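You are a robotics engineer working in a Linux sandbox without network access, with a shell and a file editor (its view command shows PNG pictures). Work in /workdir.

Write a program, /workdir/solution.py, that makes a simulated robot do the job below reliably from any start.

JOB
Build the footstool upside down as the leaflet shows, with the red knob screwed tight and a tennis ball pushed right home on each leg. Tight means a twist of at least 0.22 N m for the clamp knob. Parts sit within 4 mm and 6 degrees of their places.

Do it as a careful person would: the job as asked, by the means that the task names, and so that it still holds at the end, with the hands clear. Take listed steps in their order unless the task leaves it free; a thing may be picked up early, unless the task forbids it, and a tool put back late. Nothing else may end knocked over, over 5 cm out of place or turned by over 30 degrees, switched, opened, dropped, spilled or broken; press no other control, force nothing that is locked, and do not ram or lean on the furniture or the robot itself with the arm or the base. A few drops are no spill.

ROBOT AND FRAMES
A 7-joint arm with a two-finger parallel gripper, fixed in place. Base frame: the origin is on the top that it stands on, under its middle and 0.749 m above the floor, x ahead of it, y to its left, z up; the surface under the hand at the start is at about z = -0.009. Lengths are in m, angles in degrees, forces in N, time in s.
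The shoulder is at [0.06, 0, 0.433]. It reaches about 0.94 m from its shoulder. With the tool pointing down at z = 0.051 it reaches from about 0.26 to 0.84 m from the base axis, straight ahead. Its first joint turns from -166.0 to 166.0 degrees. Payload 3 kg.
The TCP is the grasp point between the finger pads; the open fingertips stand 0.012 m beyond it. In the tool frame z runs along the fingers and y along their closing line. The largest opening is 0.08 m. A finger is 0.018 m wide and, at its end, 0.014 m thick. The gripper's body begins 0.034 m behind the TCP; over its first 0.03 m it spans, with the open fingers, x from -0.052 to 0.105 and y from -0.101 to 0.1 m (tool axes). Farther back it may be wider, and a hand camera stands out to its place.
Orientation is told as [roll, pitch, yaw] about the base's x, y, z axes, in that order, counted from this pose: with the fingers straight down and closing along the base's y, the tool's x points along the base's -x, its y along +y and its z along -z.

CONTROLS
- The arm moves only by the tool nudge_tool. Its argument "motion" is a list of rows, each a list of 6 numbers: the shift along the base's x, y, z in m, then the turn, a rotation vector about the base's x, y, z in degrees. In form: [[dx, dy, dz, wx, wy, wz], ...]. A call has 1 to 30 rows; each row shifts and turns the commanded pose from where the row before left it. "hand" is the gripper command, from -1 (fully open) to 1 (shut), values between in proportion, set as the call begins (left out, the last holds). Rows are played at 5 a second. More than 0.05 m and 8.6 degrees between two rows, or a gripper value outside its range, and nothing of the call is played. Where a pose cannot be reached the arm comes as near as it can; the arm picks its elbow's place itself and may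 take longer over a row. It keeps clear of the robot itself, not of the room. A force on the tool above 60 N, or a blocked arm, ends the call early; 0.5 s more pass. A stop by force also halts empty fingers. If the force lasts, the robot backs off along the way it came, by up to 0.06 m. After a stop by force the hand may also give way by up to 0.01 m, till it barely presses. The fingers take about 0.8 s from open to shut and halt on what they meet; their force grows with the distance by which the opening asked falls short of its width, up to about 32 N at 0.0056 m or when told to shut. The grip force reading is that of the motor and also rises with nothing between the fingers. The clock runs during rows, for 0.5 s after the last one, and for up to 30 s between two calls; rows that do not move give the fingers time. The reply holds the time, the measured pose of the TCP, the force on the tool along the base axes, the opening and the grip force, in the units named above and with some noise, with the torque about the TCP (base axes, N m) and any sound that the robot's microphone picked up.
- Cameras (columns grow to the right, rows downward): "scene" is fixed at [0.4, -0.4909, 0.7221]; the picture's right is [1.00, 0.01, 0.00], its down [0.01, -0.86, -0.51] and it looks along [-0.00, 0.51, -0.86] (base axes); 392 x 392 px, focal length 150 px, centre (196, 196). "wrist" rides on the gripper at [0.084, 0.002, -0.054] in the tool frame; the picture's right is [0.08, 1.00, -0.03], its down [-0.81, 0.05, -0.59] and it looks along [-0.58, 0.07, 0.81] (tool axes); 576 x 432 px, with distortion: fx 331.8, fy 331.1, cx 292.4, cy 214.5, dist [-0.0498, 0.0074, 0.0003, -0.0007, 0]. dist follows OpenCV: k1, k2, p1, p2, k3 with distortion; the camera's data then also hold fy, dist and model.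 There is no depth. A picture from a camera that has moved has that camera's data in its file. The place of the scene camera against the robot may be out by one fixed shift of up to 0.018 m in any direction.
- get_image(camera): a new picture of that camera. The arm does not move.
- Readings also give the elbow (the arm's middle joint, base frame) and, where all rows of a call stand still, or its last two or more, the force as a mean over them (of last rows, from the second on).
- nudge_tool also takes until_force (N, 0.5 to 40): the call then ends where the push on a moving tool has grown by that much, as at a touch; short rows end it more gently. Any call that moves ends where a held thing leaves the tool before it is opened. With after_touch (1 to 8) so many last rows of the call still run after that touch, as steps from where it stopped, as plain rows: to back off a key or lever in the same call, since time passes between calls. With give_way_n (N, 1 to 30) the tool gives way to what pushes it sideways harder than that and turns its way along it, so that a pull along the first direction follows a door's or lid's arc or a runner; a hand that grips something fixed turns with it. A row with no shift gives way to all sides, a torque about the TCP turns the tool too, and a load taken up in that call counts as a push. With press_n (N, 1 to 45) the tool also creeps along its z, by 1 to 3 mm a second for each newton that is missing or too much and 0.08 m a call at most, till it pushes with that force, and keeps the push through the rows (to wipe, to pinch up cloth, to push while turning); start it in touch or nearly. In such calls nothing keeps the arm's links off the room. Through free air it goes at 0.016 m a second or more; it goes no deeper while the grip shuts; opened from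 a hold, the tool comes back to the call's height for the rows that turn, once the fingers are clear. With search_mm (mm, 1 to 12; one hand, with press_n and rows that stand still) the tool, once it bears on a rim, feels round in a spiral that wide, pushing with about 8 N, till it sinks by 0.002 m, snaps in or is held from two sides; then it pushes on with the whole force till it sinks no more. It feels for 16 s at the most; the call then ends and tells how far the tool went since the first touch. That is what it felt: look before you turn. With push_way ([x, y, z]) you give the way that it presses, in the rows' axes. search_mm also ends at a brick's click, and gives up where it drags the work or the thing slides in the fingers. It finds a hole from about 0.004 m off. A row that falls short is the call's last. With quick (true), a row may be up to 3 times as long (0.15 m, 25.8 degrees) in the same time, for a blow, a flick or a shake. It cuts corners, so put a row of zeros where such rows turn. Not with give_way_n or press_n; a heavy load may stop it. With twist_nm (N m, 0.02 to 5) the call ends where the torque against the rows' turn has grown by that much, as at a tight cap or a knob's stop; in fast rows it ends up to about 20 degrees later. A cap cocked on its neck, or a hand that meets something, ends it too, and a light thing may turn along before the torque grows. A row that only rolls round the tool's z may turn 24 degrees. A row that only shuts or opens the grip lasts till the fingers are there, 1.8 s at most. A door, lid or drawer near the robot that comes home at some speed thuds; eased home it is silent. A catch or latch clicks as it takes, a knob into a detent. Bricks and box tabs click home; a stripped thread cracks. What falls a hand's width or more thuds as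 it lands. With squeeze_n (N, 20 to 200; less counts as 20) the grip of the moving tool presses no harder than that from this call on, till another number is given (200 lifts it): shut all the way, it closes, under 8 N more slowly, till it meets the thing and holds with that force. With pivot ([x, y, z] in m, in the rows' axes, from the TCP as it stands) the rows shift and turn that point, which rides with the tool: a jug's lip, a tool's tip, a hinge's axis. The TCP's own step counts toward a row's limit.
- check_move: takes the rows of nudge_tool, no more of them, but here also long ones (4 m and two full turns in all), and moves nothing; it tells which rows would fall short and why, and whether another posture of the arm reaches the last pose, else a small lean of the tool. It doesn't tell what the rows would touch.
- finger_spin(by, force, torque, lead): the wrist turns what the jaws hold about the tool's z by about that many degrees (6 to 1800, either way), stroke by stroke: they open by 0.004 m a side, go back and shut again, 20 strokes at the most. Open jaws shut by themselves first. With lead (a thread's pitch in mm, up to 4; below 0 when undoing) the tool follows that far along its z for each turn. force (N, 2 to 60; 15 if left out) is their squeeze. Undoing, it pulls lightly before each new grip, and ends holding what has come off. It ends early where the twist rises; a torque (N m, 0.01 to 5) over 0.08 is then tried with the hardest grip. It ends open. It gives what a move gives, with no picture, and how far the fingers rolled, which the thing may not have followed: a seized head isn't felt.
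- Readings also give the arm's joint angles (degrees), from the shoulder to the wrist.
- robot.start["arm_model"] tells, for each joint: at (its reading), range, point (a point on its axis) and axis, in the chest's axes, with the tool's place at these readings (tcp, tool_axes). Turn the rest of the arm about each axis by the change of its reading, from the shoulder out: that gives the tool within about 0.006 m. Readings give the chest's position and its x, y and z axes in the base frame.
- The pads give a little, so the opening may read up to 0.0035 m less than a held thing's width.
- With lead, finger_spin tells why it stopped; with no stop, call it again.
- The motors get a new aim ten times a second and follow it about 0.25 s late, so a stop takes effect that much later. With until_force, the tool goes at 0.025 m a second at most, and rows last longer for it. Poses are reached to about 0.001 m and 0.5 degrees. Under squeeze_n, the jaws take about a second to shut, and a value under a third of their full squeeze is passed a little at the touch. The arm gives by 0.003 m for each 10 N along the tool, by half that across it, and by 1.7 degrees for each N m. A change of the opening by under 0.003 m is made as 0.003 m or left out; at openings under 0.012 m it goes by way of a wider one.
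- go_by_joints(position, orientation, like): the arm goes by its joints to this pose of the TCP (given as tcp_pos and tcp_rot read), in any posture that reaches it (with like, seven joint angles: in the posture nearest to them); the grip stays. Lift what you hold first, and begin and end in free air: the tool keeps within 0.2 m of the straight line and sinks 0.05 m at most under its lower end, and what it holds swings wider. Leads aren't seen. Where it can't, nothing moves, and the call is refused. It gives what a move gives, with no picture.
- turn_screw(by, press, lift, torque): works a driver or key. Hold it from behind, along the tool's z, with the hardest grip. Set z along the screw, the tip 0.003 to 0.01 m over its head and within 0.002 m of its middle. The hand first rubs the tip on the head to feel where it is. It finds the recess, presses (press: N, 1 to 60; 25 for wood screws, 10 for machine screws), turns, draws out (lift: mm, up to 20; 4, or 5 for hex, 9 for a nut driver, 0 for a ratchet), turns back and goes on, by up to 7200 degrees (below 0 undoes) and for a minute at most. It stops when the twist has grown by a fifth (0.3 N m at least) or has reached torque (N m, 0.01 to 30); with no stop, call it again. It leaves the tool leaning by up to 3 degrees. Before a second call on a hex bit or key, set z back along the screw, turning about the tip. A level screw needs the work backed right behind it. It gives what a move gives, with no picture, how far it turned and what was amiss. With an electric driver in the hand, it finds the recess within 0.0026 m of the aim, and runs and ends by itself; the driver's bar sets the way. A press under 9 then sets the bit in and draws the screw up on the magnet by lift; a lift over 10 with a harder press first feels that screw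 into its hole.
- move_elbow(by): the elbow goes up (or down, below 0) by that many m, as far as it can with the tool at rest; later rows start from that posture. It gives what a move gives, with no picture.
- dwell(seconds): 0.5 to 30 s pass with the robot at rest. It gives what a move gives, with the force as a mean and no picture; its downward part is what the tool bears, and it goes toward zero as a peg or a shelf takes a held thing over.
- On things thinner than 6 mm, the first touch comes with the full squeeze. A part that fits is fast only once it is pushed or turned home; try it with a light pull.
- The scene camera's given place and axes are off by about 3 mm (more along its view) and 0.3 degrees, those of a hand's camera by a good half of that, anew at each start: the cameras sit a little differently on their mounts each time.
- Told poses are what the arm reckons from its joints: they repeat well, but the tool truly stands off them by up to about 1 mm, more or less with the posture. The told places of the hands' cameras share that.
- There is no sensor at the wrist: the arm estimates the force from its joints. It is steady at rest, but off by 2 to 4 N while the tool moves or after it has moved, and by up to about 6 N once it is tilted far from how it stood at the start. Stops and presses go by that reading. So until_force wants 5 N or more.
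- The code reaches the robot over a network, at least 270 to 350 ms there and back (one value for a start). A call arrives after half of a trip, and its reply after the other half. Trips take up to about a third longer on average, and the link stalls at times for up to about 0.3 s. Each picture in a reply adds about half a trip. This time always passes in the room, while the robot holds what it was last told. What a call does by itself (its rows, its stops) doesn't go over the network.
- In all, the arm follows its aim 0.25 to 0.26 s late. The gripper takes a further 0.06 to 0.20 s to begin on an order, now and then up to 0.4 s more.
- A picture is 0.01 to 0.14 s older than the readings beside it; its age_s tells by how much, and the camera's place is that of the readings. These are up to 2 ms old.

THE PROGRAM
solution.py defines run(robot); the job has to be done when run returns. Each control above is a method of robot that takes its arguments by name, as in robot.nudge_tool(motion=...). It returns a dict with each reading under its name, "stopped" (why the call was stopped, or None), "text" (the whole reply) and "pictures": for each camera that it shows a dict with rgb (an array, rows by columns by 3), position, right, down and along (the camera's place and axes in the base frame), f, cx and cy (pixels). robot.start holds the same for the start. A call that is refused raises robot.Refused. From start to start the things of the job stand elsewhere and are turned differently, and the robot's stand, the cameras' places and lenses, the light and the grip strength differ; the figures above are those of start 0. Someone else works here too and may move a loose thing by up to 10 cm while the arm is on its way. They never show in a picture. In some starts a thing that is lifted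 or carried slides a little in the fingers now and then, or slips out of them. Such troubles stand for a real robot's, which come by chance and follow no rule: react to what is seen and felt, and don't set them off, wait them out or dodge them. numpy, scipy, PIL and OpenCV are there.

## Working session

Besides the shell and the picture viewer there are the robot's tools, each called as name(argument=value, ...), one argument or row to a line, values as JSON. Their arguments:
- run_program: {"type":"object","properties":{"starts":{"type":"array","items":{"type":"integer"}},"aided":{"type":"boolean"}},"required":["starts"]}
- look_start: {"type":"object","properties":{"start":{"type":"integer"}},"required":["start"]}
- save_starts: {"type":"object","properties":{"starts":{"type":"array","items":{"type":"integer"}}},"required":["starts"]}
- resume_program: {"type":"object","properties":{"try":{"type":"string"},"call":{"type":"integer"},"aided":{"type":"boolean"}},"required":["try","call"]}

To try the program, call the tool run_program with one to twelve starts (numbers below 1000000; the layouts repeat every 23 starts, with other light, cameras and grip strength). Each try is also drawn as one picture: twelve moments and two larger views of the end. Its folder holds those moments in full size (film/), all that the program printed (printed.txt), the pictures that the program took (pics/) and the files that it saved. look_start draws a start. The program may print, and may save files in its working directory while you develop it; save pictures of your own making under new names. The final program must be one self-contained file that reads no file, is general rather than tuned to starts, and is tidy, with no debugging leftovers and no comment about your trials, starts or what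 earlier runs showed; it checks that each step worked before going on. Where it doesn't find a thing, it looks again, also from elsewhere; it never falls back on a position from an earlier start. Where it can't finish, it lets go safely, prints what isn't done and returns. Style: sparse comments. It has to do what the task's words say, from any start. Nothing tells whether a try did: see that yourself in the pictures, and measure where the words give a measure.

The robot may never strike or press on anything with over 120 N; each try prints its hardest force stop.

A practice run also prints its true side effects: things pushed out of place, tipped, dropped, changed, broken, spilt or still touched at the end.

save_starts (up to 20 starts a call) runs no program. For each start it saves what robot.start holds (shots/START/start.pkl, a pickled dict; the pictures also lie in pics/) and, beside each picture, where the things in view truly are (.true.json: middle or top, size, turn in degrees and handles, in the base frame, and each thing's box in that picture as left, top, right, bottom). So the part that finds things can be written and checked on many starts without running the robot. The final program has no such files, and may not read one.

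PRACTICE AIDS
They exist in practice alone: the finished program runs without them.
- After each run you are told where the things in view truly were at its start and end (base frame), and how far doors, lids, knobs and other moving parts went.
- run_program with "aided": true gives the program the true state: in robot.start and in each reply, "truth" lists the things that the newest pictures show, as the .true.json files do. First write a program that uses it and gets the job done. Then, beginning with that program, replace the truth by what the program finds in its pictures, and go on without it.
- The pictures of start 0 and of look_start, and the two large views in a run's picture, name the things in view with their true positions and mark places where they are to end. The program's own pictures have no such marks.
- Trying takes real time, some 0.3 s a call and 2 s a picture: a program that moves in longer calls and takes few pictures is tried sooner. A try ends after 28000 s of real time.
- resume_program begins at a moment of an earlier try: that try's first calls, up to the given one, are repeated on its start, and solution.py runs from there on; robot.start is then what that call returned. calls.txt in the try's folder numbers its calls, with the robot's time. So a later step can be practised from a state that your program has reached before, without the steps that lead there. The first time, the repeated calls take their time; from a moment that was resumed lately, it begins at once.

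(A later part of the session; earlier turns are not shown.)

run_program(
  starts=[1000,1001,1002,1003,1004,1005,1006,1007,1008,1009],
)

```text
start 1000: the program ran to its end; ended at 969 s after 446 calls; force stops 0; side effects: none; picture: runs/065_start1000/film.png
truly, at the start (base frame, m): footstool leg middle [0.792, 0.113, 0.078], turned -64.0 degrees; footstool leg middle [0.267, -0.32, 0.078], turned 128.0 degrees; footstool leg middle [0.737, 0.07, 0.078], turned 91.0 degrees; footstool leg middle [0.217, -0.369, 0.078], turned 88.0 degrees; cross brace middle [0.173, -0.229, 0.007], turned 39.0 degrees; tennis ball middle [0.724, 0.168, 0.029], turned -8.0 degrees; tennis ball middle [0.646, 0.106, 0.029], turned 148.0 degrees; tennis ball middle [0.663, 0.246, 0.029], turned -106.0 degrees; tennis ball middle [0.584, 0.185, 0.029], turned -170.0 degrees; clamp knob middle [0.321, -0.257, 0.01], turned 42.0 degrees
truly, at the end (base frame, m): footstool leg middle [0.51, -0.098, 0.098], turned -29.0 degrees; footstool leg middle [0.5, 0.031, 0.098], turned -157.0 degrees; footstool leg middle [0.381, -0.109, 0.098], turned 135.0 degrees; footstool leg middle [0.371, 0.021, 0.098], turned 162.0 degrees; cross brace middle [0.441, -0.039, 0.111], turned 95.0 degrees; tennis ball middle [0.51, -0.098, 0.153], turned -23.0 degrees; tennis ball middle [0.372, 0.021, 0.153], turned 82.0 degrees; tennis ball middle [0.381, -0.109, 0.153], turned -102.0 degrees; tennis ball middle [0.5, 0.031, 0.153], turned 164.0 degrees; clamp knob middle [0.441, -0.039, 0.131], turned -131.0 degrees; footstool seat middle [0.441, -0.039, 0.063], turned -176.0 degrees; footstool leaflet middle [0.832, -0.045, 0.125], turned -143.0 degrees; tennis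 ball tray middle [0.676, 0.149, 0.009], turned -142.0 degrees; brace tray middle [0.198, -0.248, 0.009], turned -136.0 degrees
Setback: the knob has been moved.
The footstool is built.

start 1001: the program ran to its end; ended at 992 s after 455 calls; force stops 0; side effects: none; picture: runs/065_start1001/film.png
truly, at the start (base frame, m): footstool leg middle [0.693, 0.077, 0.081], turned -38.0 degrees; footstool leg middle [0.283, 0.637, 0.081], turned 144.0 degrees; footstool leg middle [0.652, 0.133, 0.081], turned -24.0 degrees; footstool leg middle [0.264, 0.704, 0.081], turned 159.0 degrees; cross brace middle [0.397, 0.657, 0.009], turned -77.0 degrees; tennis ball middle [0.749, 0.143, 0.032], turned -131.0 degrees; tennis ball middle [0.69, 0.223, 0.032], turned -162.0 degrees; tennis ball middle [0.83, 0.202, 0.032], turned 29.0 degrees; tennis ball middle [0.771, 0.282, 0.032], turned 126.0 degrees; clamp knob middle [0.291, 0.546, 0.013], turned -149.0 degrees; footstool seat middle [0.543, 0.387, 0.065], turned 85.0 degrees; brace tray middle [0.379, 0.665, 0.012], turned 106.0 degrees
truly, at the end (base frame, m): footstool leg middle [0.473, 0.327, 0.101], turned -32.0 degrees; footstool leg middle [0.603, 0.317, 0.101], turned 119.0 degrees; footstool leg middle [0.485, 0.457, 0.101], turned 21.0 degrees; footstool leg middle [0.613, 0.446, 0.101], turned 124.0 degrees; cross brace middle [0.543, 0.387, 0.114], turned -95.0 degrees; tennis ball middle [0.473, 0.327, 0.155], turned -67.0 degrees; tennis ball middle [0.485, 0.457, 0.155], turned -117.0 degrees; tennis ball middle [0.613, 0.446, 0.155], turned 54.0 degrees; tennis ball middle [0.603, 0.317, 0.155], turned -179.0 degrees; clamp knob middle [0.543, 0.387, 0.133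], turned -123.0 degrees; footstool seat middle [0.543, 0.387, 0.065], turned 85.0 degrees; tennis ball tray middle [0.731, 0.192, 0.012], turned 127.0 degrees; brace tray middle [0.379, 0.665, 0.012], turned 106.0 degrees
The footstool is built.

start 1002: the program ran to its end; ended at 830 s after 362 calls; force stops 0; side effects: none; picture: runs/065_start1002/film.png
truly, at the start (base frame, m): footstool leg middle [0.82, 0.283, 0.075], turned -71.0 degrees; footstool leg middle [0.364, -0.158, 0.075], turned 174.0 degrees; footstool leg middle [0.773, 0.235, 0.075], turned -58.0 degrees; footstool leg middle [0.319, -0.209, 0.075], turned 52.0 degrees; cross brace middle [0.264, -0.069, 0.006], turned -139.0 degrees; tennis ball middle [0.749, 0.327, 0.028], turned -169.0 degrees; tennis ball middle [0.681, 0.259, 0.028], turned -88.0 degrees; tennis ball middle [0.681, 0.395, 0.028], turned 40.0 degrees; tennis ball middle [0.613, 0.327, 0.028], turned -179.0 degrees; footstool seat middle [0.512, 0.081, 0.06], turned -151.0 degrees; tennis ball tray middle [0.705, 0.303, 0.008], turned -135.0 degrees; brace tray middle [0.292, -0.095, 0.008], turned -132.0 degrees
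truly, at the end (base frame, m): footstool leg middle [0.596, 0.057, 0.094], turned -81.0 degrees; footstool leg middle [0.427, 0.106, 0.094], turned -144.0 degrees; footstool leg middle [0.487, -0.003, 0.094], turned -58.0 degrees; footstool leg middle [0.538, 0.166, 0.094], turned 161.0 degrees; cross brace middle [0.482, 0.11, 0.089], turned -92.0 degrees; tennis ball middle [0.749, 0.327, 0.028], turned -169.0 degrees; tennis ball middle [0.681, 0.259, 0.028], turned -88.0 degrees; tennis ball middle [0.681, 0.395, 0.028], turned 40.0 degrees; tennis ball middle [0.613, 0.327, 0.028], turned -179.0 degrees; clamp knob middle [0.396, -0.126, 0.009], turned -65.0 degrees
Setback: the brace slipped out of the fingers above its place.
Setback: the brace is not in its place.
Setback: the brace slipped out of the fingers above its place.
Setback: the brace is not in its place.
Setback: the brace is nowhere to be seen.
Setback: the brace is nowhere to be seen.
Setback: the brace is nowhere to be seen.
Setback: the brace is nowhere to be seen.
Not done: brace, knob, ball 1, ball 2, ball 3, ball 4.

start 1003: the program ran to its end; ended at 1535 s after 701 calls; force stops 0; side effects: none; picture: runs/065_start1003/film.png
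truly, at the start (base frame, m): footstool leg middle [0.632, 0.093, 0.08], turned 123.0 degrees; footstool leg middle [0.15, -0.436, 0.08], turned 108.0 degrees; footstool leg middle [0.587, 0.044, 0.08], turned 148.0 degrees; footstool leg middle [0.093, -0.472, 0.08], turned 150.0 degrees; cross brace middle [0.085, -0.319, 0.011], turned -62.0 degrees; tennis ball middle [0.559, 0.134, 0.033], turned -111.0 degrees; tennis ball middle [0.494, 0.064, 0.033], turned 167.0 degrees; tennis ball middle [0.489, 0.199, 0.033], turned -56.0 degrees; tennis ball middle [0.424, 0.129, 0.033], turned -141.0 degrees; footstool leaflet middle [0.7, -0.062, 0.132], turned -136.0 degrees; tennis ball tray middle [0.516, 0.109, 0.013], turned -133.0 degrees; footstool seat middle [0.319, -0.097, 0.065], turned -152.0 degrees
truly, at the end (base frame, m): footstool leg middle [0.422, -0.168, 0.099], turned 124.0 degrees; footstool leg middle [0.359, -0.061, 0.099], turned 118.0 degrees; cross brace middle [0.337, -0.145, 0.112], turned -60.0 degrees; tennis ball middle [0.422, -0.169, 0.152], turned 170.0 degrees; tennis ball middle [0.252, -0.124, 0.152], turned -173.0 degrees; tennis ball middle [0.314, -0.231, 0.152], turned -76.0 degrees; tennis ball middle [0.359, -0.061, 0.152], turned 40.0 degrees; clamp knob middle [0.336, -0.146, 0.13], turned -108.0 degrees; footstool seat middle [0.336, -0.146, 0.065], turned -150.0 degrees; footstool leaflet middle [0.7, -0.062, 0.132], turned -136.0 degrees; tennis ball tray middle [0.516, 0.109, 0.013], turned -133.0 degrees
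Setback: the knob is not in its place.
Setback: something is in the way of the fingers at the knob.
Setback: something is in the way of the fingers at the knob.
Setback: something is in the way of the fingers at the knob.
Setback: something is in the way of the fingers at the knob.
Setback: something is in the way of the fingers at the knob.
Setback: something is in the way of the fingers at the knob.
The footstool is built.

start 1004: the program ran to its end; ended at 1040 s after 456 calls; force stops 0; side effects: none; picture: runs/065_start1004/film.png
truly, at the start (base frame, m): footstool leg middle [0.624, 0.096, 0.081], turned -76.0 degrees; footstool leg middle [0.165, -0.416, 0.081], turned 30.0 degrees; footstool leg middle [0.578, 0.044, 0.081], turned -1.0 degrees; footstool leg middle [0.11, -0.46, 0.081], turned -173.0 degrees; cross brace middle [0.064, -0.307, 0.009], turned 132.0 degrees; tennis ball middle [0.548, 0.137, 0.032], turned -170.0 degrees; tennis ball middle [0.481, 0.063, 0.032], turned 143.0 degrees; tennis ball middle [0.473, 0.204, 0.032], turned 118.0 degrees; tennis ball middle [0.406, 0.129, 0.032], turned 121.0 degrees; clamp knob middle [0.227, -0.389, 0.012], turned 92.0 degrees; tennis ball tray middle [0.503, 0.11, 0.011], turned -132.0 degrees
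truly, at the end (base frame, m): footstool leg middle [0.426, -0.177, 0.101], turned -141.0 degrees; footstool leg middle [0.336, -0.085, 0.101], turned -75.0 degrees; footstool leg middle [0.333, -0.268, 0.101], turned -37.0 degrees; footstool leg middle [0.242, -0.175, 0.101], turned -129.0 degrees; cross brace middle [0.334, -0.176, 0.114], turned -135.0 degrees; tennis ball middle [0.426, -0.177, 0.156], turned 145.0 degrees; tennis ball middle [0.242, -0.175, 0.156], turned 58.0 degrees; tennis ball middle [0.333, -0.268, 0.156], turned -8.0 degrees; tennis ball middle [0.336, -0.085, 0.156], turned -65.0 degrees; clamp knob middle [0.334, -0.176, 0.133], turned -161.0 degrees; footstool seat middle [0.334, -0.176, 0.065], turned -136.0 degrees; footstool leaflet middle [0.686, -0.066, 0.123], turned -135.0 degrees; tennis ball tray middle [0.502, 0.111, 0.011], turned -132.0 degrees; brace tray middle [0.103, -0.339, 0.011], turned -141.0 degrees
The footstool is built.

start 1005: the program ran to its end; ended at 938 s after 431 calls; force stops 0; side effects: none; picture: runs/065_start1005/film.png
truly, at the start (base frame, m): footstool leg middle [0.749, -0.047, 0.076], turned -103.0 degrees; footstool leg middle [0.412, 0.588, 0.076], turned -90.0 degrees; footstool leg middle [0.695, 0.03, 0.076], turned -71.0 degrees; footstool leg middle [0.4, 0.655, 0.076], turned -35.0 degrees; cross brace middle [0.542, 0.604, 0.007], turned -178.0 degrees; tennis ball middle [0.81, 0.011, 0.029], turned 92.0 degrees; tennis ball middle [0.761, 0.094, 0.029], turned -36.0 degrees; tennis ball middle [0.9, -0.032, 0.026], turned -176.0 degrees; tennis ball middle [0.844, 0.143, 0.029], turned -179.0 degrees; clamp knob middle [0.409, 0.528, 0.01], turned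 94.0 degrees; footstool seat middle [0.639, 0.281, 0.061], turned 96.0 degrees; brace tray middle [0.507, 0.606, 0.009], turned 101.0 degrees
truly, at the end (base frame, m): footstool leg middle [0.585, 0.212, 0.096], turned -107.0 degrees; footstool leg middle [0.572, 0.337, 0.096], turned -104.0 degrees; footstool leg middle [0.696, 0.35, 0.096], turned -26.0 degrees; footstool leg middle [0.709, 0.226, 0.096], turned -39.0 degrees; cross brace middle [0.641, 0.282, 0.108], turned 96.0 degrees; tennis ball middle [0.572, 0.337, 0.149], turned 128.0 degrees; tennis ball middle [0.696, 0.35, 0.149], turned -25.0 degrees; tennis ball middle [0.71, 0.226, 0.149], turned -152.0 degrees; tennis ball middle [0.585, 0.212, 0.149], turned -99.0 degrees; clamp knob middle [0.64, 0.281, 0.127], turned 41.0 degrees; footstool seat middle [0.64, 0.281, 0.061], turned 96.0 degrees; tennis ball tray middle [0.797, 0.06, 0.009], turned 121.0 degrees; footstool leaflet middle [0.6, -0.088, 0.122], turned 121.0 degrees
The footstool is built.

start 1006: the program ran to its end; ended at 1166 s after 514 calls; force stops 0; side effects: none; picture: runs/065_start1006/film.png
truly, at the start (base frame, m): footstool leg middle [0.625, 0.354, 0.072], turned -125.0 degrees; footstool leg middle [0.016, 0.685, 0.072], turned -32.0 degrees; footstool leg middle [0.568, 0.388, 0.072], turned -32.0 degrees; footstool leg middle [-0.032, 0.73, 0.072], turned 95.0 degrees; cross brace middle [0.098, 0.771, 0.004], turned -40.0 degrees; tennis ball middle [0.65, 0.432, 0.026], turned 143.0 degrees; tennis ball middle [0.569, 0.481, 0.026], turned -92.0 degrees; tennis ball middle [0.698, 0.513, 0.026], turned -68.0 degrees; tennis ball middle [0.617, 0.562, 0.026], turned 147.0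 degrees; clamp knob middle [0.047, 0.638, 0.008], turned -45.0 degrees; brace tray middle [0.081, 0.754, 0.007], turned 137.0 degrees; footstool seat middle [0.353, 0.611, 0.058], turned 124.0 degrees
truly, at the end (base frame, m): footstool leg middle [0.267, 0.629, 0.091], turned -122.0 degrees; footstool leg middle [0.335, 0.526, 0.091], turned -58.0 degrees; footstool leg middle [0.37, 0.695, 0.091], turned 31.0 degrees; footstool leg middle [0.438, 0.593, 0.091], turned 89.0 degrees; cross brace middle [0.353, 0.611, 0.103], turned -57.0 degrees; tennis ball middle [0.267, 0.628, 0.143], turned -154.0 degrees; tennis ball middle [0.37, 0.695, 0.143], turned -49.0 degrees; tennis ball middle [0.437, 0.593, 0.143], turned -44.0 degrees; tennis ball middle [0.335, 0.526, 0.143], turned -170.0 degrees; clamp knob middle [0.353, 0.611, 0.122], turned -143.0 degrees; footstool seat middle [0.353, 0.611, 0.058], turned 123.0 degrees; tennis ball tray middle [0.616, 0.469, 0.007], turned 149.0 degrees; footstool leaflet middle [0.491, 0.255, 0.119], turned 148.0 degrees
The footstool is built.

start 1007: the program ran to its end; ended at 928 s after 422 calls; force stops 0; side effects: none; picture: runs/065_start1007/film.png
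truly, at the start (base frame, m): footstool leg middle [0.82, 0.249, 0.074], turned -25.0 degrees; footstool leg middle [0.348, -0.242, 0.074], turned 33.0 degrees; footstool leg middle [0.772, 0.199, 0.074], turned 104.0 degrees; footstool leg middle [0.289, -0.277, 0.074], turned -3.0 degrees; cross brace middle [0.289, -0.126, 0.003], turned 25.0 degrees; tennis ball middle [0.746, 0.293, 0.026], turned -143.0 degrees; tennis ball middle [0.677, 0.222, 0.026], turned 127.0 degrees; tennis ball middle [0.675, 0.362, 0.026], turned 2.0 degrees; tennis ball middle [0.607, 0.291, 0.026], turned 151.0 degrees; clamp knob middle [0.399, -0.219, 0.006], turned 179.0 degrees; brace tray middle [0.297, -0.157, 0.005], turned -149.0 degrees; footstool seat middle [0.5, 0.048, 0.059], turned 172.0 degrees
truly, at the end (base frame, m): footstool leg middle [0.571, 0.102, 0.093], turned -32.0 degrees; footstool leg middle [0.426, -0.006, 0.094], turned 105.0 degrees; footstool leg middle [0.553, -0.025, 0.093], turned 86.0 degrees; footstool leg middle [0.445, 0.12, 0.093], turned -1.0 degrees; cross brace middle [0.498, 0.048, 0.106], turned 81.0 degrees; tennis ball middle [0.571, 0.102, 0.147], turned -91.0 degrees; tennis ball middle [0.426, -0.006, 0.148], turned 149.0 degrees; tennis ball middle [0.553, -0.025, 0.147], turned -77.0 degrees; tennis ball middle [0.445, 0.12, 0.147], turned -177.0 degrees; clamp knob middle [0.498, 0.048, 0.125], turned -126.0 degrees; footstool seat middle [0.498, 0.048, 0.059], turned 172.0 degrees; tennis ball tray middle [0.701, 0.268, 0.005], turned -134.0 degrees; footstool leaflet middle [0.886, 0.109, 0.114], turned -134.0 degrees
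The footstool is built.

start 1008: the program ran to its end; ended at 1081 s after 500 calls; force stops 0; side effects: none; picture: runs/065_start1008/film.png
truly, at the start (base frame, m): footstool leg middle [0.786, 0.407, 0.072], turned -28.0 degrees; footstool leg middle [0.372, -0.121, 0.072], turned -172.0 degrees; footstool leg middle [0.748, 0.352, 0.072], turned 101.0 degrees; footstool leg middle [0.324, -0.168, 0.072], turned -68.0 degrees; cross brace middle [0.279, -0.025, 0.003], turned 44.0 degrees; tennis ball middle [0.708, 0.438, 0.025], turned -23.0 degrees; tennis ball middle [0.653, 0.359, 0.025], turned -150.0 degrees; tennis ball middle [0.629, 0.492, 0.025], turned -118.0 degrees; tennis ball middle [0.574, 0.413, 0.025], turned -148.0 degrees; footstool seat middle [0.504, 0.167, 0.057], turned -150.0 degrees; tennis ball tray middle [0.669, 0.406, 0.006], turned -124.0 degrees; brace tray middle [0.305, -0.053, 0.006], turned -136.0 degrees
truly, at the end (base frame, m): footstool leg middle [0.59, 0.145, 0.091], turned -27.0 degrees; footstool leg middle [0.42, 0.191, 0.091], turned -74.0 degrees; footstool leg middle [0.481, 0.082, 0.091], turned 18.0 degrees; footstool leg middle [0.528, 0.252, 0.091], turned 52.0 degrees; cross brace middle [0.504, 0.168, 0.104], turned 120.0 degrees; tennis ball middle [0.591, 0.145, 0.144], turned 19.0 degrees; tennis ball middle [0.42, 0.191, 0.144], turned -140.0 degrees; tennis ball middle [0.481, 0.082, 0.144], turned -148.0 degrees; tennis ball middle [0.528, 0.252, 0.144], turned -127.0 degrees; clamp knob middle [0.505, 0.167, 0.122], turned 65.0 degrees; footstool seat middle [0.505, 0.167, 0.057], turned -150.0 degrees; footstool leaflet middle [0.876, 0.266, 0.119], turned -127.0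 degrees; tennis ball tray middle [0.669, 0.406, 0.006], turned -124.0 degrees; brace tray middle [0.306, -0.057, 0.006], turned -135.0 degrees
Setback: the leg was sliding out of the fingers.
Setback: the knob was sliding out of the fingers.
The footstool is built.

start 1009: the program ran to its end; ended at 1081 s after 478 calls; force stops 1, the hardest at 63 N; side effects: none; picture: runs/065_start1009/film.png
truly, at the start (base frame, m): footstool leg middle [0.32, 0.534, 0.079], turned -68.0 degrees; footstool leg middle [0.42, -0.128, 0.079], turned 115.0 degrees; footstool leg middle [0.331, 0.467, 0.079], turned -86.0 degrees; cross brace middle [0.299, -0.175, 0.008], turned -159.0 degrees; tennis ball middle [0.24, 0.502, 0.03], turned -150.0 degrees; tennis ball middle [0.256, 0.405, 0.03], turned 34.0 degrees; tennis ball middle [0.143, 0.486, 0.03], turned 1.0 degrees; tennis ball middle [0.159, 0.389, 0.03], turned 80.0 degrees; clamp knob middle [0.4, -0.052, 0.011], turned 63.0 degrees; footstool seat middle [0.29, 0.172, 0.063], turned -103.0 degrees; footstool leaflet middle [0.477, 0.508, 0.123], turned -80.0 degrees
truly, at the end (base frame, m): footstool leg middle [0.419, 0.213, 0.098], turned -96.0 degrees; footstool leg middle [0.298, 0.255, 0.098], turned -132.0 degrees; footstool leg middle [0.379, 0.093, 0.098], turned -135.0 degrees; footstool leg middle [0.257, 0.133, 0.098], turned -67.0 degrees; cross brace middle [0.338, 0.174, 0.111], turned -108.0 degrees; tennis ball middle [0.419, 0.213, 0.152], turned 141.0 degrees; tennis ball middle [0.257, 0.133, 0.152], turned -25.0 degrees; tennis ball middle [0.379, 0.093, 0.152], turned -27.0 degrees; tennis ball middle [0.298, 0.255, 0.152], turned 52.0 degrees; clamp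 knob middle [0.338, 0.173, 0.13], turned -77.0 degrees; footstool seat middle [0.338, 0.173, 0.063], turned -109.0 degrees; footstool leaflet middle [0.477, 0.508, 0.123], turned -80.0 degrees; tennis ball tray middle [0.234, 0.451, 0.01], turned -81.0 degrees
The footstool is built.
```

```bash
cd /workdir; cp solution.py tmp/final_065.py; ls runs/065_start1002 runs/065_start1002/film; ls runs/065_start1002/pics | wc -l; sed -n 100,215p runs/065_start1002/calls.txt | cut -c1-230
```

```text
runs/065_start1002:
calls.txt
film
film.png
pics
printed.txt
solution.py

runs/065_start1002/film:
00_0s.png
01_25s.png
02_67s.png
03_101s.png
04_156s.png
05_196s.png
06_280s.png
07_350s.png
08_482s.png
09_596s.png
10_781s.png
11_830s.png
266
100 223.1 s get_image
101 224.5 s nudge_tool
102 231.0 s nudge_tool
103 232.3 s nudge_tool
104 234.1 s nudge_tool
105 234.5 s get_image
106 236.4 s nudge_tool
107 239.0 s go_by_joints
108 241.8 s go_by_joints
109 242.1 s get_image
110 246.2 s go_by_joints
111 246.5 s get_image
112 250.6 s nudge_tool
113 257.0 s go_by_joints
114 257.3 s get_image
115 262.0 s nudge_tool
116 264.1 s nudge_tool
117 266.5 s nudge_tool
118 270.1 s nudge_tool
119 273.2 s nudge_tool
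120 273.6 s get_image
121 274.9 s nudge_tool
122 279.6 s nudge_tool
123 282.1 s nudge_tool
124 283.6 s nudge_tool
125 286.0 s nudge_tool
126 287.8 s nudge_tool
127 289.6 s nudge_tool
128 290.0 s get_image
129 291.8 s nudge_tool
130 294.1 s go_by_joints
131 294.5 s get_image
132 297.9 s go_by_joints
133 298.2 s get_image
134 303.9 s nudge_tool
135 306.5 s go_by_joints
136 306.9 s get_image
137 311.9 s nudge_tool
138 313.8 s nudge_tool
139 316.1 s nudge_tool
140 318.9 s nudge_tool
141 320.3 s go_by_joints
142 322.4 s nudge_tool
143 326.4 s nudge_tool
144 329.2 s go_by_joints
145 330.9 s nudge_tool
146 332.4 s nudge_tool
147 334.1 s nudge_tool
148 336.6 s go_by_joints
149 337.0 s get_image
150 341.9 s go_by_joints
151 342.2 s get_image
152 349.5 s go_by_joints
153 349.9 s get_image
154 352.4 s nudge_tool
155 354.9 s go_by_joints
156 355.4 s get_image
157 363.5 s go_by_joints
158 363.9 s get_image
159 367.7 s go_by_joints
160 368.0 s get_image
161 374.9 s go_by_joints
162 375.2 s get_image
163 378.3 s go_by_joints
164 378.7 s get_image
165 387.5 s go_by_joints
166 388.0 s get_image
167 394.8 s go_by_joints
168 395.2 s get_image
169 400.0 s go_by_joints
170 400.3 s get_image
171 408.6 s nudge_tool
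172 411.2 s go_by_joints
173 413.6 s go_by_joints
174 414.0 s get_image
175 416.1 s nudge_tool
176 420.2 s nudge_tool
177 422.4 s nudge_tool
178 424.7 s nudge_tool
179 429.1 s nudge_tool
180 430.3 s nudge_tool
181 430.6 s get_image
182 432.3 s nudge_tool
183 433.3 s nudge_tool
184 435.0 s nudge_tool
185 436.8 s nudge_tool
186 440.1 s go_by_joints
187 440.5 s get_image
188 443.6 s go_by_joints
189 444.0 s get_image
190 450.6 s go_by_joints
191 451.0 s get_image
192 453.4 s nudge_tool
193 455.6 s go_by_joints
194 455.9 s get_image
195 460.0 s go_by_joints
196 460.4 s get_image
197 465.4 s go_by_joints
198 465.8 s get_image
199 470.8 s go_by_joints
200 471.2 s get_image
201 474.7 s go_by_joints
202 475.1 s get_image
203 481.9 s go_by_joints
204 484.1 s go_by_joints
205 486.3 s go_by_joints
206 488.5 s go_by_joints
207 488.9 s get_image
208 490.6 s go_by_joints
209 491.0 s get_image
210 493.0 s go_by_joints
211 493.4 s get_image
212 495.0 s go_by_joints
213 495.4 s get_image
214 497.6 s go_by_joints
215 498.0 s get_image
```

View /workdir/runs/065_start1002/film.png

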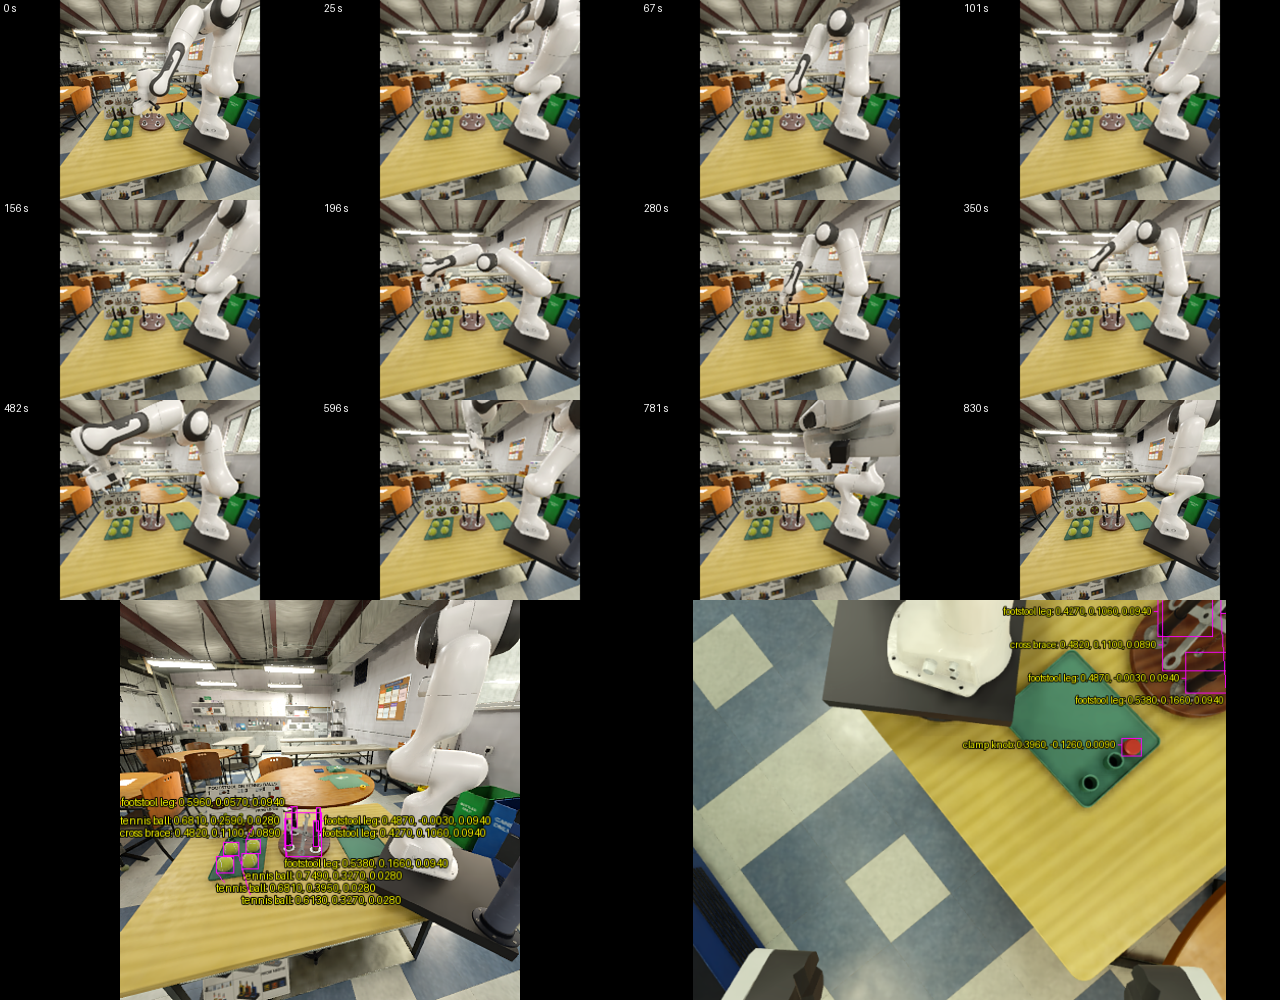

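```bash
cd /workdir; ls runs/065_start1002/pics | grep png | sed -n 38,75p | tr '\n' ' '; cat dev/sh.py; cat dev/m.py; cat dev/mk.py; cat dev/debug.py
```

```text
142_wrist.png 149_wrist.png 158_wrist.png 161_wrist.png 164_wrist.png 167_wrist.png 182_wrist.png 184_wrist.png 187_wrist.png 190_wrist.png 192_wrist.png 194_wrist.png 197_wrist.png 199_wrist.png 202_wrist.png 204_wrist.png 206_wrist.png 211_wrist.png 219_wrist.png 225_wrist.png 227_wrist.png 229_wrist.png 233_wrist.png 235_wrist.png 237_wrist.png 239_wrist.png 241_wrist.png 247_wrist.png 249_wrist.png 251_wrist.png 253_wrist.png 255_wrist.png 257_wrist.png 259_wrist.png 261_wrist.png 264_wrist.png 266_wrist.png 268_wrist.png from lib import *
import sys
ims=[]
for a in sys.argv[1:]:
    name,ns=a.split(':'); r=Run(name)
    for n in ns.split(','):
        i=r.at(int(n)); v=r.view(i); h=r.V[i]['held']
        ims.append(overlay(v,[Thing(**h).moved(v.tool,v.tcp)] if h else [],s=1,crop=False,size=(400,300)))
sheet(ims,min(3,len(ims)))
import sys,cv2,numpy as np
# usage: m.py out cols scale files...
out,cols,sc=sys.argv[1],int(sys.argv[2]),float(sys.argv[3])
ims=[]
for f in sys.argv[4:]:
    im=cv2.imread(f); im=cv2.resize(im,(int(576*sc),int(432*sc)),interpolation=cv2.INTER_AREA if sc<1 else cv2.INTER_CUBIC)
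    cv2.putText(im,f.split('/')[-1][:-4],(3,14),0,.5,(255,0,255),1); ims.append(im)
while len(ims)%cols: ims.append(ims[0]*0)
cv2.imwrite(out,np.vstack([np.hstack(ims[i:i+cols]) for i in range(0,len(ims),cols)]))
import lib,sys
s=open('/workdir/dev/built.py').read()
if 'final' not in sys.argv:
    res=next((a for a in sys.argv[1:] if ':' in a),None)
    s+=f'''

def run(robot):
    import sys; sys.path.insert(0,'/workdir/dev'); import debug
    class M: pass
    m=M(); m.__dict__=globals()
    debug.wrap(m,robot,globals().get('main'),{res!r})
'''
    for f in sys.argv[1:]:
        if ':' not in f: s+=open(f).read()
open('/workdir/solution.py','w').write(s)
"""dev only: wraps the built program with logging"""
import pickle,traceback,time,numpy as np
def wrap(B,robot,main=None,resume=None):
    np.set_printoptions(precision=1,suppress=True,linewidth=200)
    f=open('log.txt','w'); state=dict(truth=robot.start.get('truth',[]),n=0); views=[]
    def log(*a): print(*a,file=f,flush=True)
    def short(v):
        if isinstance(v,list) and v and isinstance(v[0],list): return f'{len(v)}x{np.sum(v,0)*[1e3,1e3,1e3,1,1,1]}'
        return np.round(v,3).tolist()
    class R:
        Refused=robot.Refused; start=robot.start
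        def __getattr__(s,name):
            def call(**k):
                r=getattr(robot,name)(**k); state['n']+=1
                if 'truth' in r: state['truth']=r['truth']
                if name!='get_image':
                    ex={a:b for a,b in r.items() if a not in ('t','tcp_pos','tcp_rot','wrist_force','wrist_torque','finger_gap','grasp_force','stopped','text','pictures','truth','joint angles','elbow','chest position','chest axes','arm_model') and 'allow' not in a and 'stopped' not in a and 'mean' not in a and 'stops so' not in a}
                    arg=np.round(k['like']).astype(int) if 'like' in k else ' '.join(f'{a[:5]}={short(b)}' for a,b in k.items() if a!='push_way')
                    log(f"  #{state['n']} {name[:5]}",arg,'->',f"t{r['t']:.0f}",np.array(r['tcp_pos'])*1e3,np.array(r['tcp_rot']),'F',np.array(r['wrist_force']),'Tz',r['wrist_torque'][2],'gap',round(r['finger_gap']*1e3,1),(r['stopped'] or '').replace('the force on the tool ','').replace('stopped in ','').replace('changed by as much as was asked','touch')[:45].split('touch')[0],str(list(ex.values()))[:110] if ex else '',np.round(r['joint angles']).astype(int) if name in('finger_spin','move_elbow') or state.get('q') else '')
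                return r
            return call
    def kind(t): return t['name'].split()[-1]
    def true(th):
        T=[t for t in state['truth'] if kind(t)==th.kind]
        if not T: return 'no truth'
        mid=th.place([0,0,.066]) if th.kind=='seat' else th.middle+(th.kind=='ball')*.0013*th.axis
        t=min(T,key=lambda t:np.linalg.norm(t['centre']-mid)); e=(mid-t['centre'])*1e3
        return f"err {e} tool {e@job.arm.tool} tilt {th.tilt:.1f}/{t['tilt']} yaw {B.heading(th.rot[:,0]):.1f}/{t['yaw']}"
    def desc(t): return f"{t.kind} {t.p*1e3} s{t.support:.2f} {true(t)}"
    def hook(cls,name,after=None,before=None):
        old=getattr(cls,name)
        def new(s,*a,**k):
            if before: before(s,*a)
            r=old(s,*a,**k)
            if after: after(s,r,*a)
            return r
        setattr(cls,name,new)
    old=B.View.__init__
    def vinit(s,picture,tcp,tool,gap,q,mount):
        old(s,picture,tcp,tool,gap,q,mount); s.n=state['n']; s.i=len(views)
        views.append(dict(n=s.n,args=({k:v for k,v in picture.items() if k!='rgb'},tcp,tool,gap),q=q,truth=state['truth'],held=job.held.__dict__.copy() if state.get('job') and job.held else None))
        log(f'  #{s.n} view {s.i}')
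    B.View.__init__=vinit
    stocks=[]
    def stock(s,r,V,c,rad,*a):
        stocks.append(dict(views=[v.i for v in V],centre=c,radius=rad,seat=s.seat.__dict__.copy(),done=list(s.placed)))
        for t in r: log(' FOUND',desc(t))
    hook(B.Job,'take_stock',stock)
    hook(B.Job,'calibrate',lambda s,r,*a:log(' CAL',desc(r),f'k {r.scale:.3f}',s.arm.flaws*1e3))
    hook(B.Job,'bring',lambda s,r,*a:log(' HELD',desc(s.in_hand()),'rel',s.held.p*1e3))
    hook(B.Job,'inspect',lambda s,r,*a:log(' INSPECT',*a,round(r*1e3,1)))
    hook(B.Job,'put_down',None,lambda s,*a:log('PUTDOWN',s.held.kind))
    hook(B.Job,'fetch',lambda s,r,*a:log(' GOT',desc(r),'rel pitch',round(np.degrees(np.arctan2(s.held.axis[0],-s.held.axis[2]))),s.held.p*1e3),lambda s,*a:save())
    hook(B.Job,'track_seat',lambda s,r,*a:log(' SEAT',r,desc(s.seat)))
    hook(B.Job,'find_seat',lambda s,r,*a:log(' FINDSEAT',desc(s.seat)))
    hook(B.Job,'sink',lambda s,r,*a:r or log(' STUCK',desc(s.in_hand())))
    def lf(s,*a):
        T=[t for v in views for t in v['truth'] if 'leaflet' in t['name']]
        log(' LEAFLET',s.leaflet.p*1e3,f'{s.leaflet.support:.2f}',T and ((s.leaflet.p-T[0]['centre'])[:2]*1e3,round((B.heading(s.leaflet.rot[:,0])-T[0]['yaw']+180)%360-180)))
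    hook(B.Job,'tighten',lambda s,r,*a:log('TIGHT',r,state.pop('tw',None)))
    hook(B.Job,'stroke',lambda s,r,*a:state.setdefault('tw',[]).append(round(float(r),2)))
    hook(B.Job,'gauge',None,lf)
    hook(B.Job,'let_go',None,lambda s,*a:log(' LETGO',desc(s.in_hand())))
    saves={}
    def pack(v):
        if isinstance(v,B.Thing): return ('T',{k:np.copy(x) if isinstance(x,np.ndarray) else x for k,x in v.__dict__.items()})
        return [pack(x) for x in v] if isinstance(v,list) else v
    def unpack(v):
        if isinstance(v,tuple) and isinstance(v[0],str) and v[0]=='T': return B.Thing(**v[1])
        return [unpack(x) for x in v] if isinstance(v,list) else v
    def save(): saves[state['n']]=dict({k:pack(v) for k,v in job.__dict__.items() if k not in('arm','log','state','desc')},mount=job.arm.flaws.copy())
    hook(B.Job,'fit_part',None,lambda s,*a:(save(),log('STEP',*a,f"at #{state['n']} cpu {time.process_time():.0f}")))
    def pr(*a): save(); log('PRINT',*a)
    B.print=pr
    job=B.Job(R()); state['job']=1; job.log=log; job.state=state; job.desc=desc
    if resume:
        name,n=resume.split(':'); S=pickle.load(open(f'/workdir/runs/{name}/data.pkl','rb'))['saves']; S=dict(S[max(k for k in S if k<=int(n))]); state['n']=int(n)
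        m=S.pop('mount'); job.arm.flaws[:len(m)]=m; job.__dict__.update({k:unpack(v) for k,v in S.items()}); B.Job.survey=B.Job.make_room=lambda s:None
        fp=B.Job.fit_part; B.Job.fit_part=lambda s,*a:a in s.done or fp(s,*a)
    try: (main or B.Job.build)(job)
    except Exception as e: log(traceback.format_exc()); print('CRASH',repr(e))
    log('END',job.done)
    pickle.dump(dict(saves=saves,views=views,stocks=stocks,mount=job.arm.flaws,seat=job.seat and job.seat.__dict__,leaflet=job.leaflet and job.leaflet.__dict__),open('data.pkl','wb'))
```

```bash
cd /workdir/runs/065_start1002/pics; python3 /workdir/dev/m.py /workdir/tmp/a.png 4 0.6 167_wrist.png 182_wrist.png 184_wrist.png 187_wrist.png 202_wrist.png 206_wrist.png 211_wrist.png 219_wrist.png 225_wrist.png 227_wrist.png 229_wrist.png 233_wrist.png; cd /workdir/dev; python3 mk.py
```

```text
(no output)
```

View /workdir/tmp/a.png

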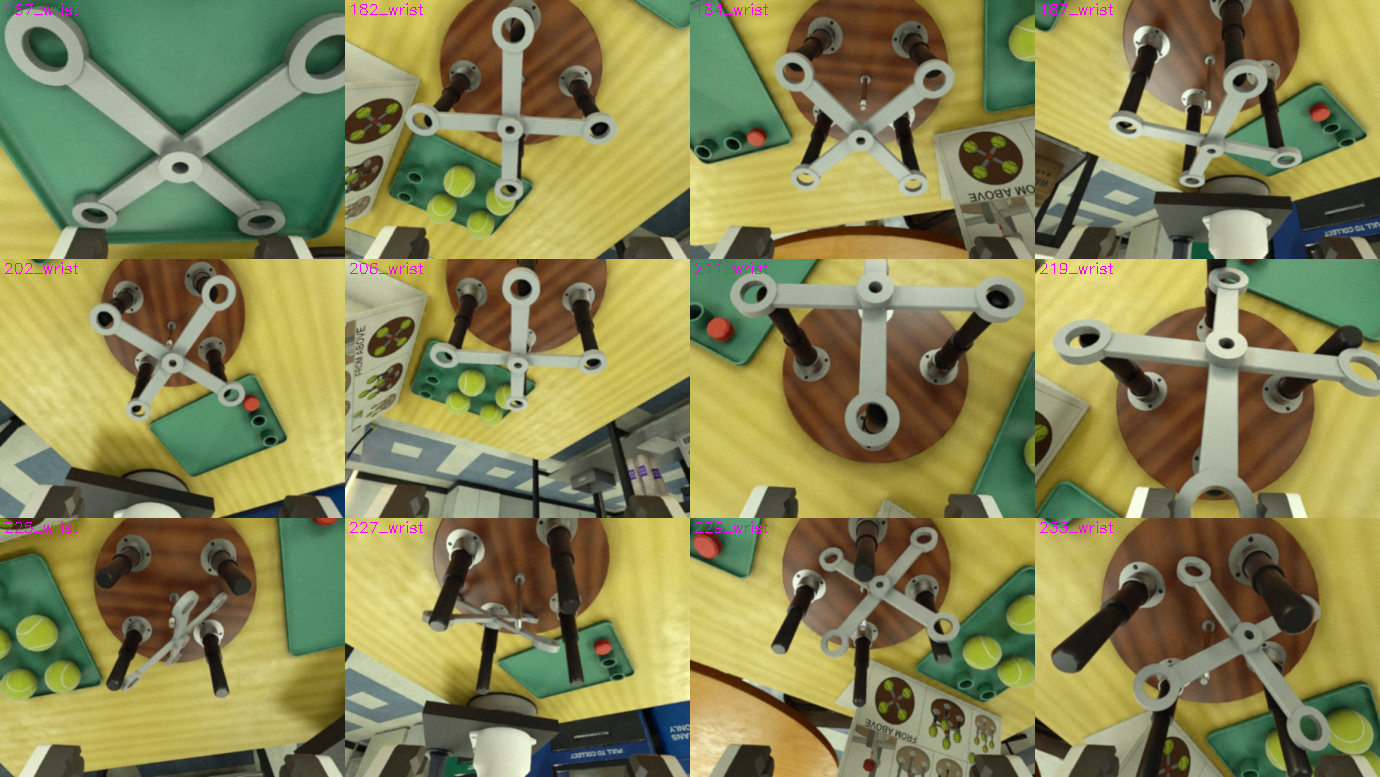

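run_program(
  starts=[1002,1003],
  aided=true,
)

```text
start 1002: the program ran to its end; ended at 1201 s after 562 calls; force stops 0; side effects: none; picture: runs/066_start1002/film.png
truly, at the start (base frame, m): footstool leg middle [0.82, 0.283, 0.075], turned -71.0 degrees; footstool leg middle [0.364, -0.158, 0.075], turned 174.0 degrees; footstool leg middle [0.773, 0.235, 0.075], turned -58.0 degrees; footstool leg middle [0.319, -0.209, 0.075], turned 52.0 degrees; cross brace middle [0.264, -0.069, 0.006], turned -139.0 degrees; tennis ball middle [0.749, 0.327, 0.028], turned -169.0 degrees; tennis ball middle [0.681, 0.259, 0.028], turned -88.0 degrees; tennis ball middle [0.681, 0.395, 0.028], turned 40.0 degrees; tennis ball middle [0.613, 0.327, 0.028], turned -179.0 degrees; footstool seat middle [0.512, 0.081, 0.06], turned -151.0 degrees; tennis ball tray middle [0.705, 0.303, 0.008], turned -135.0 degrees; brace tray middle [0.292, -0.095, 0.008], turned -132.0 degrees
truly, at the end (base frame, m): footstool leg middle [0.596, 0.056, 0.094], turned -82.0 degrees; footstool leg middle [0.427, 0.106, 0.094], turned -97.0 degrees; footstool leg middle [0.487, -0.003, 0.094], turned -80.0 degrees; footstool leg middle [0.536, 0.166, 0.094], turned 164.0 degrees; cross brace middle [0.511, 0.082, 0.106], turned -151.0 degrees; tennis ball middle [0.596, 0.056, 0.147], turned 179.0 degrees; tennis ball middle [0.427, 0.106, 0.147], turned -96.0 degrees; tennis ball middle [0.487, -0.004, 0.147], turned -42.0 degrees; tennis ball middle [0.537, 0.166, 0.147], turned 150.0 degrees; clamp knob middle [0.512, 0.081, 0.125], turned -156.0 degrees; footstool seat middle [0.512, 0.081, 0.06], turned -151.0 degrees; footstool leaflet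 middle [0.883, 0.129, 0.119], turned -134.0 degrees; tennis ball tray middle [0.705, 0.303, 0.008], turned -135.0 degrees; brace tray middle [0.291, -0.094, 0.008], turned -132.0 degrees

start 1003: the program ran to its end; ended at 1043 s after 481 calls; force stops 0; side effects: none; picture: runs/066_start1003/film.png
truly, at the start (base frame, m): footstool leg middle [0.632, 0.093, 0.08], turned 123.0 degrees; footstool leg middle [0.15, -0.436, 0.08], turned 108.0 degrees; footstool leg middle [0.587, 0.044, 0.08], turned 148.0 degrees; footstool leg middle [0.093, -0.472, 0.08], turned 150.0 degrees; cross brace middle [0.085, -0.319, 0.011], turned -62.0 degrees; tennis ball middle [0.559, 0.134, 0.033], turned -111.0 degrees; tennis ball middle [0.494, 0.064, 0.033], turned 167.0 degrees; tennis ball middle [0.489, 0.199, 0.033], turned -56.0 degrees; tennis ball middle [0.424, 0.129, 0.033], turned -141.0 degrees; footstool leaflet middle [0.7, -0.062, 0.132], turned -136.0 degrees; tennis ball tray middle [0.516, 0.109, 0.013], turned -133.0 degrees; footstool seat middle [0.319, -0.097, 0.065], turned -152.0 degrees
truly, at the end (base frame, m): footstool leg middle [0.424, -0.17, 0.099], turned 95.0 degrees; footstool leg middle [0.359, -0.064, 0.099], turned 119.0 degrees; cross brace middle [0.339, -0.15, 0.112], turned 32.0 degrees; tennis ball middle [0.424, -0.17, 0.152], turned 170.0 degrees; tennis ball middle [0.253, -0.128, 0.152], turned -172.0 degrees; tennis ball middle [0.318, -0.235, 0.152], turned -75.0 degrees; tennis ball middle [0.359, -0.064, 0.152], turned 41.0 degrees; clamp knob middle [0.338, -0.149, 0.13], turned -141.0 degrees; footstool seat middle [0.338, -0.149, 0.065], turned -149.0 degrees; footstool leaflet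 middle [0.7, -0.062, 0.132], turned -136.0 degrees; tennis ball tray middle [0.516, 0.109, 0.013], turned -133.0 degrees
```

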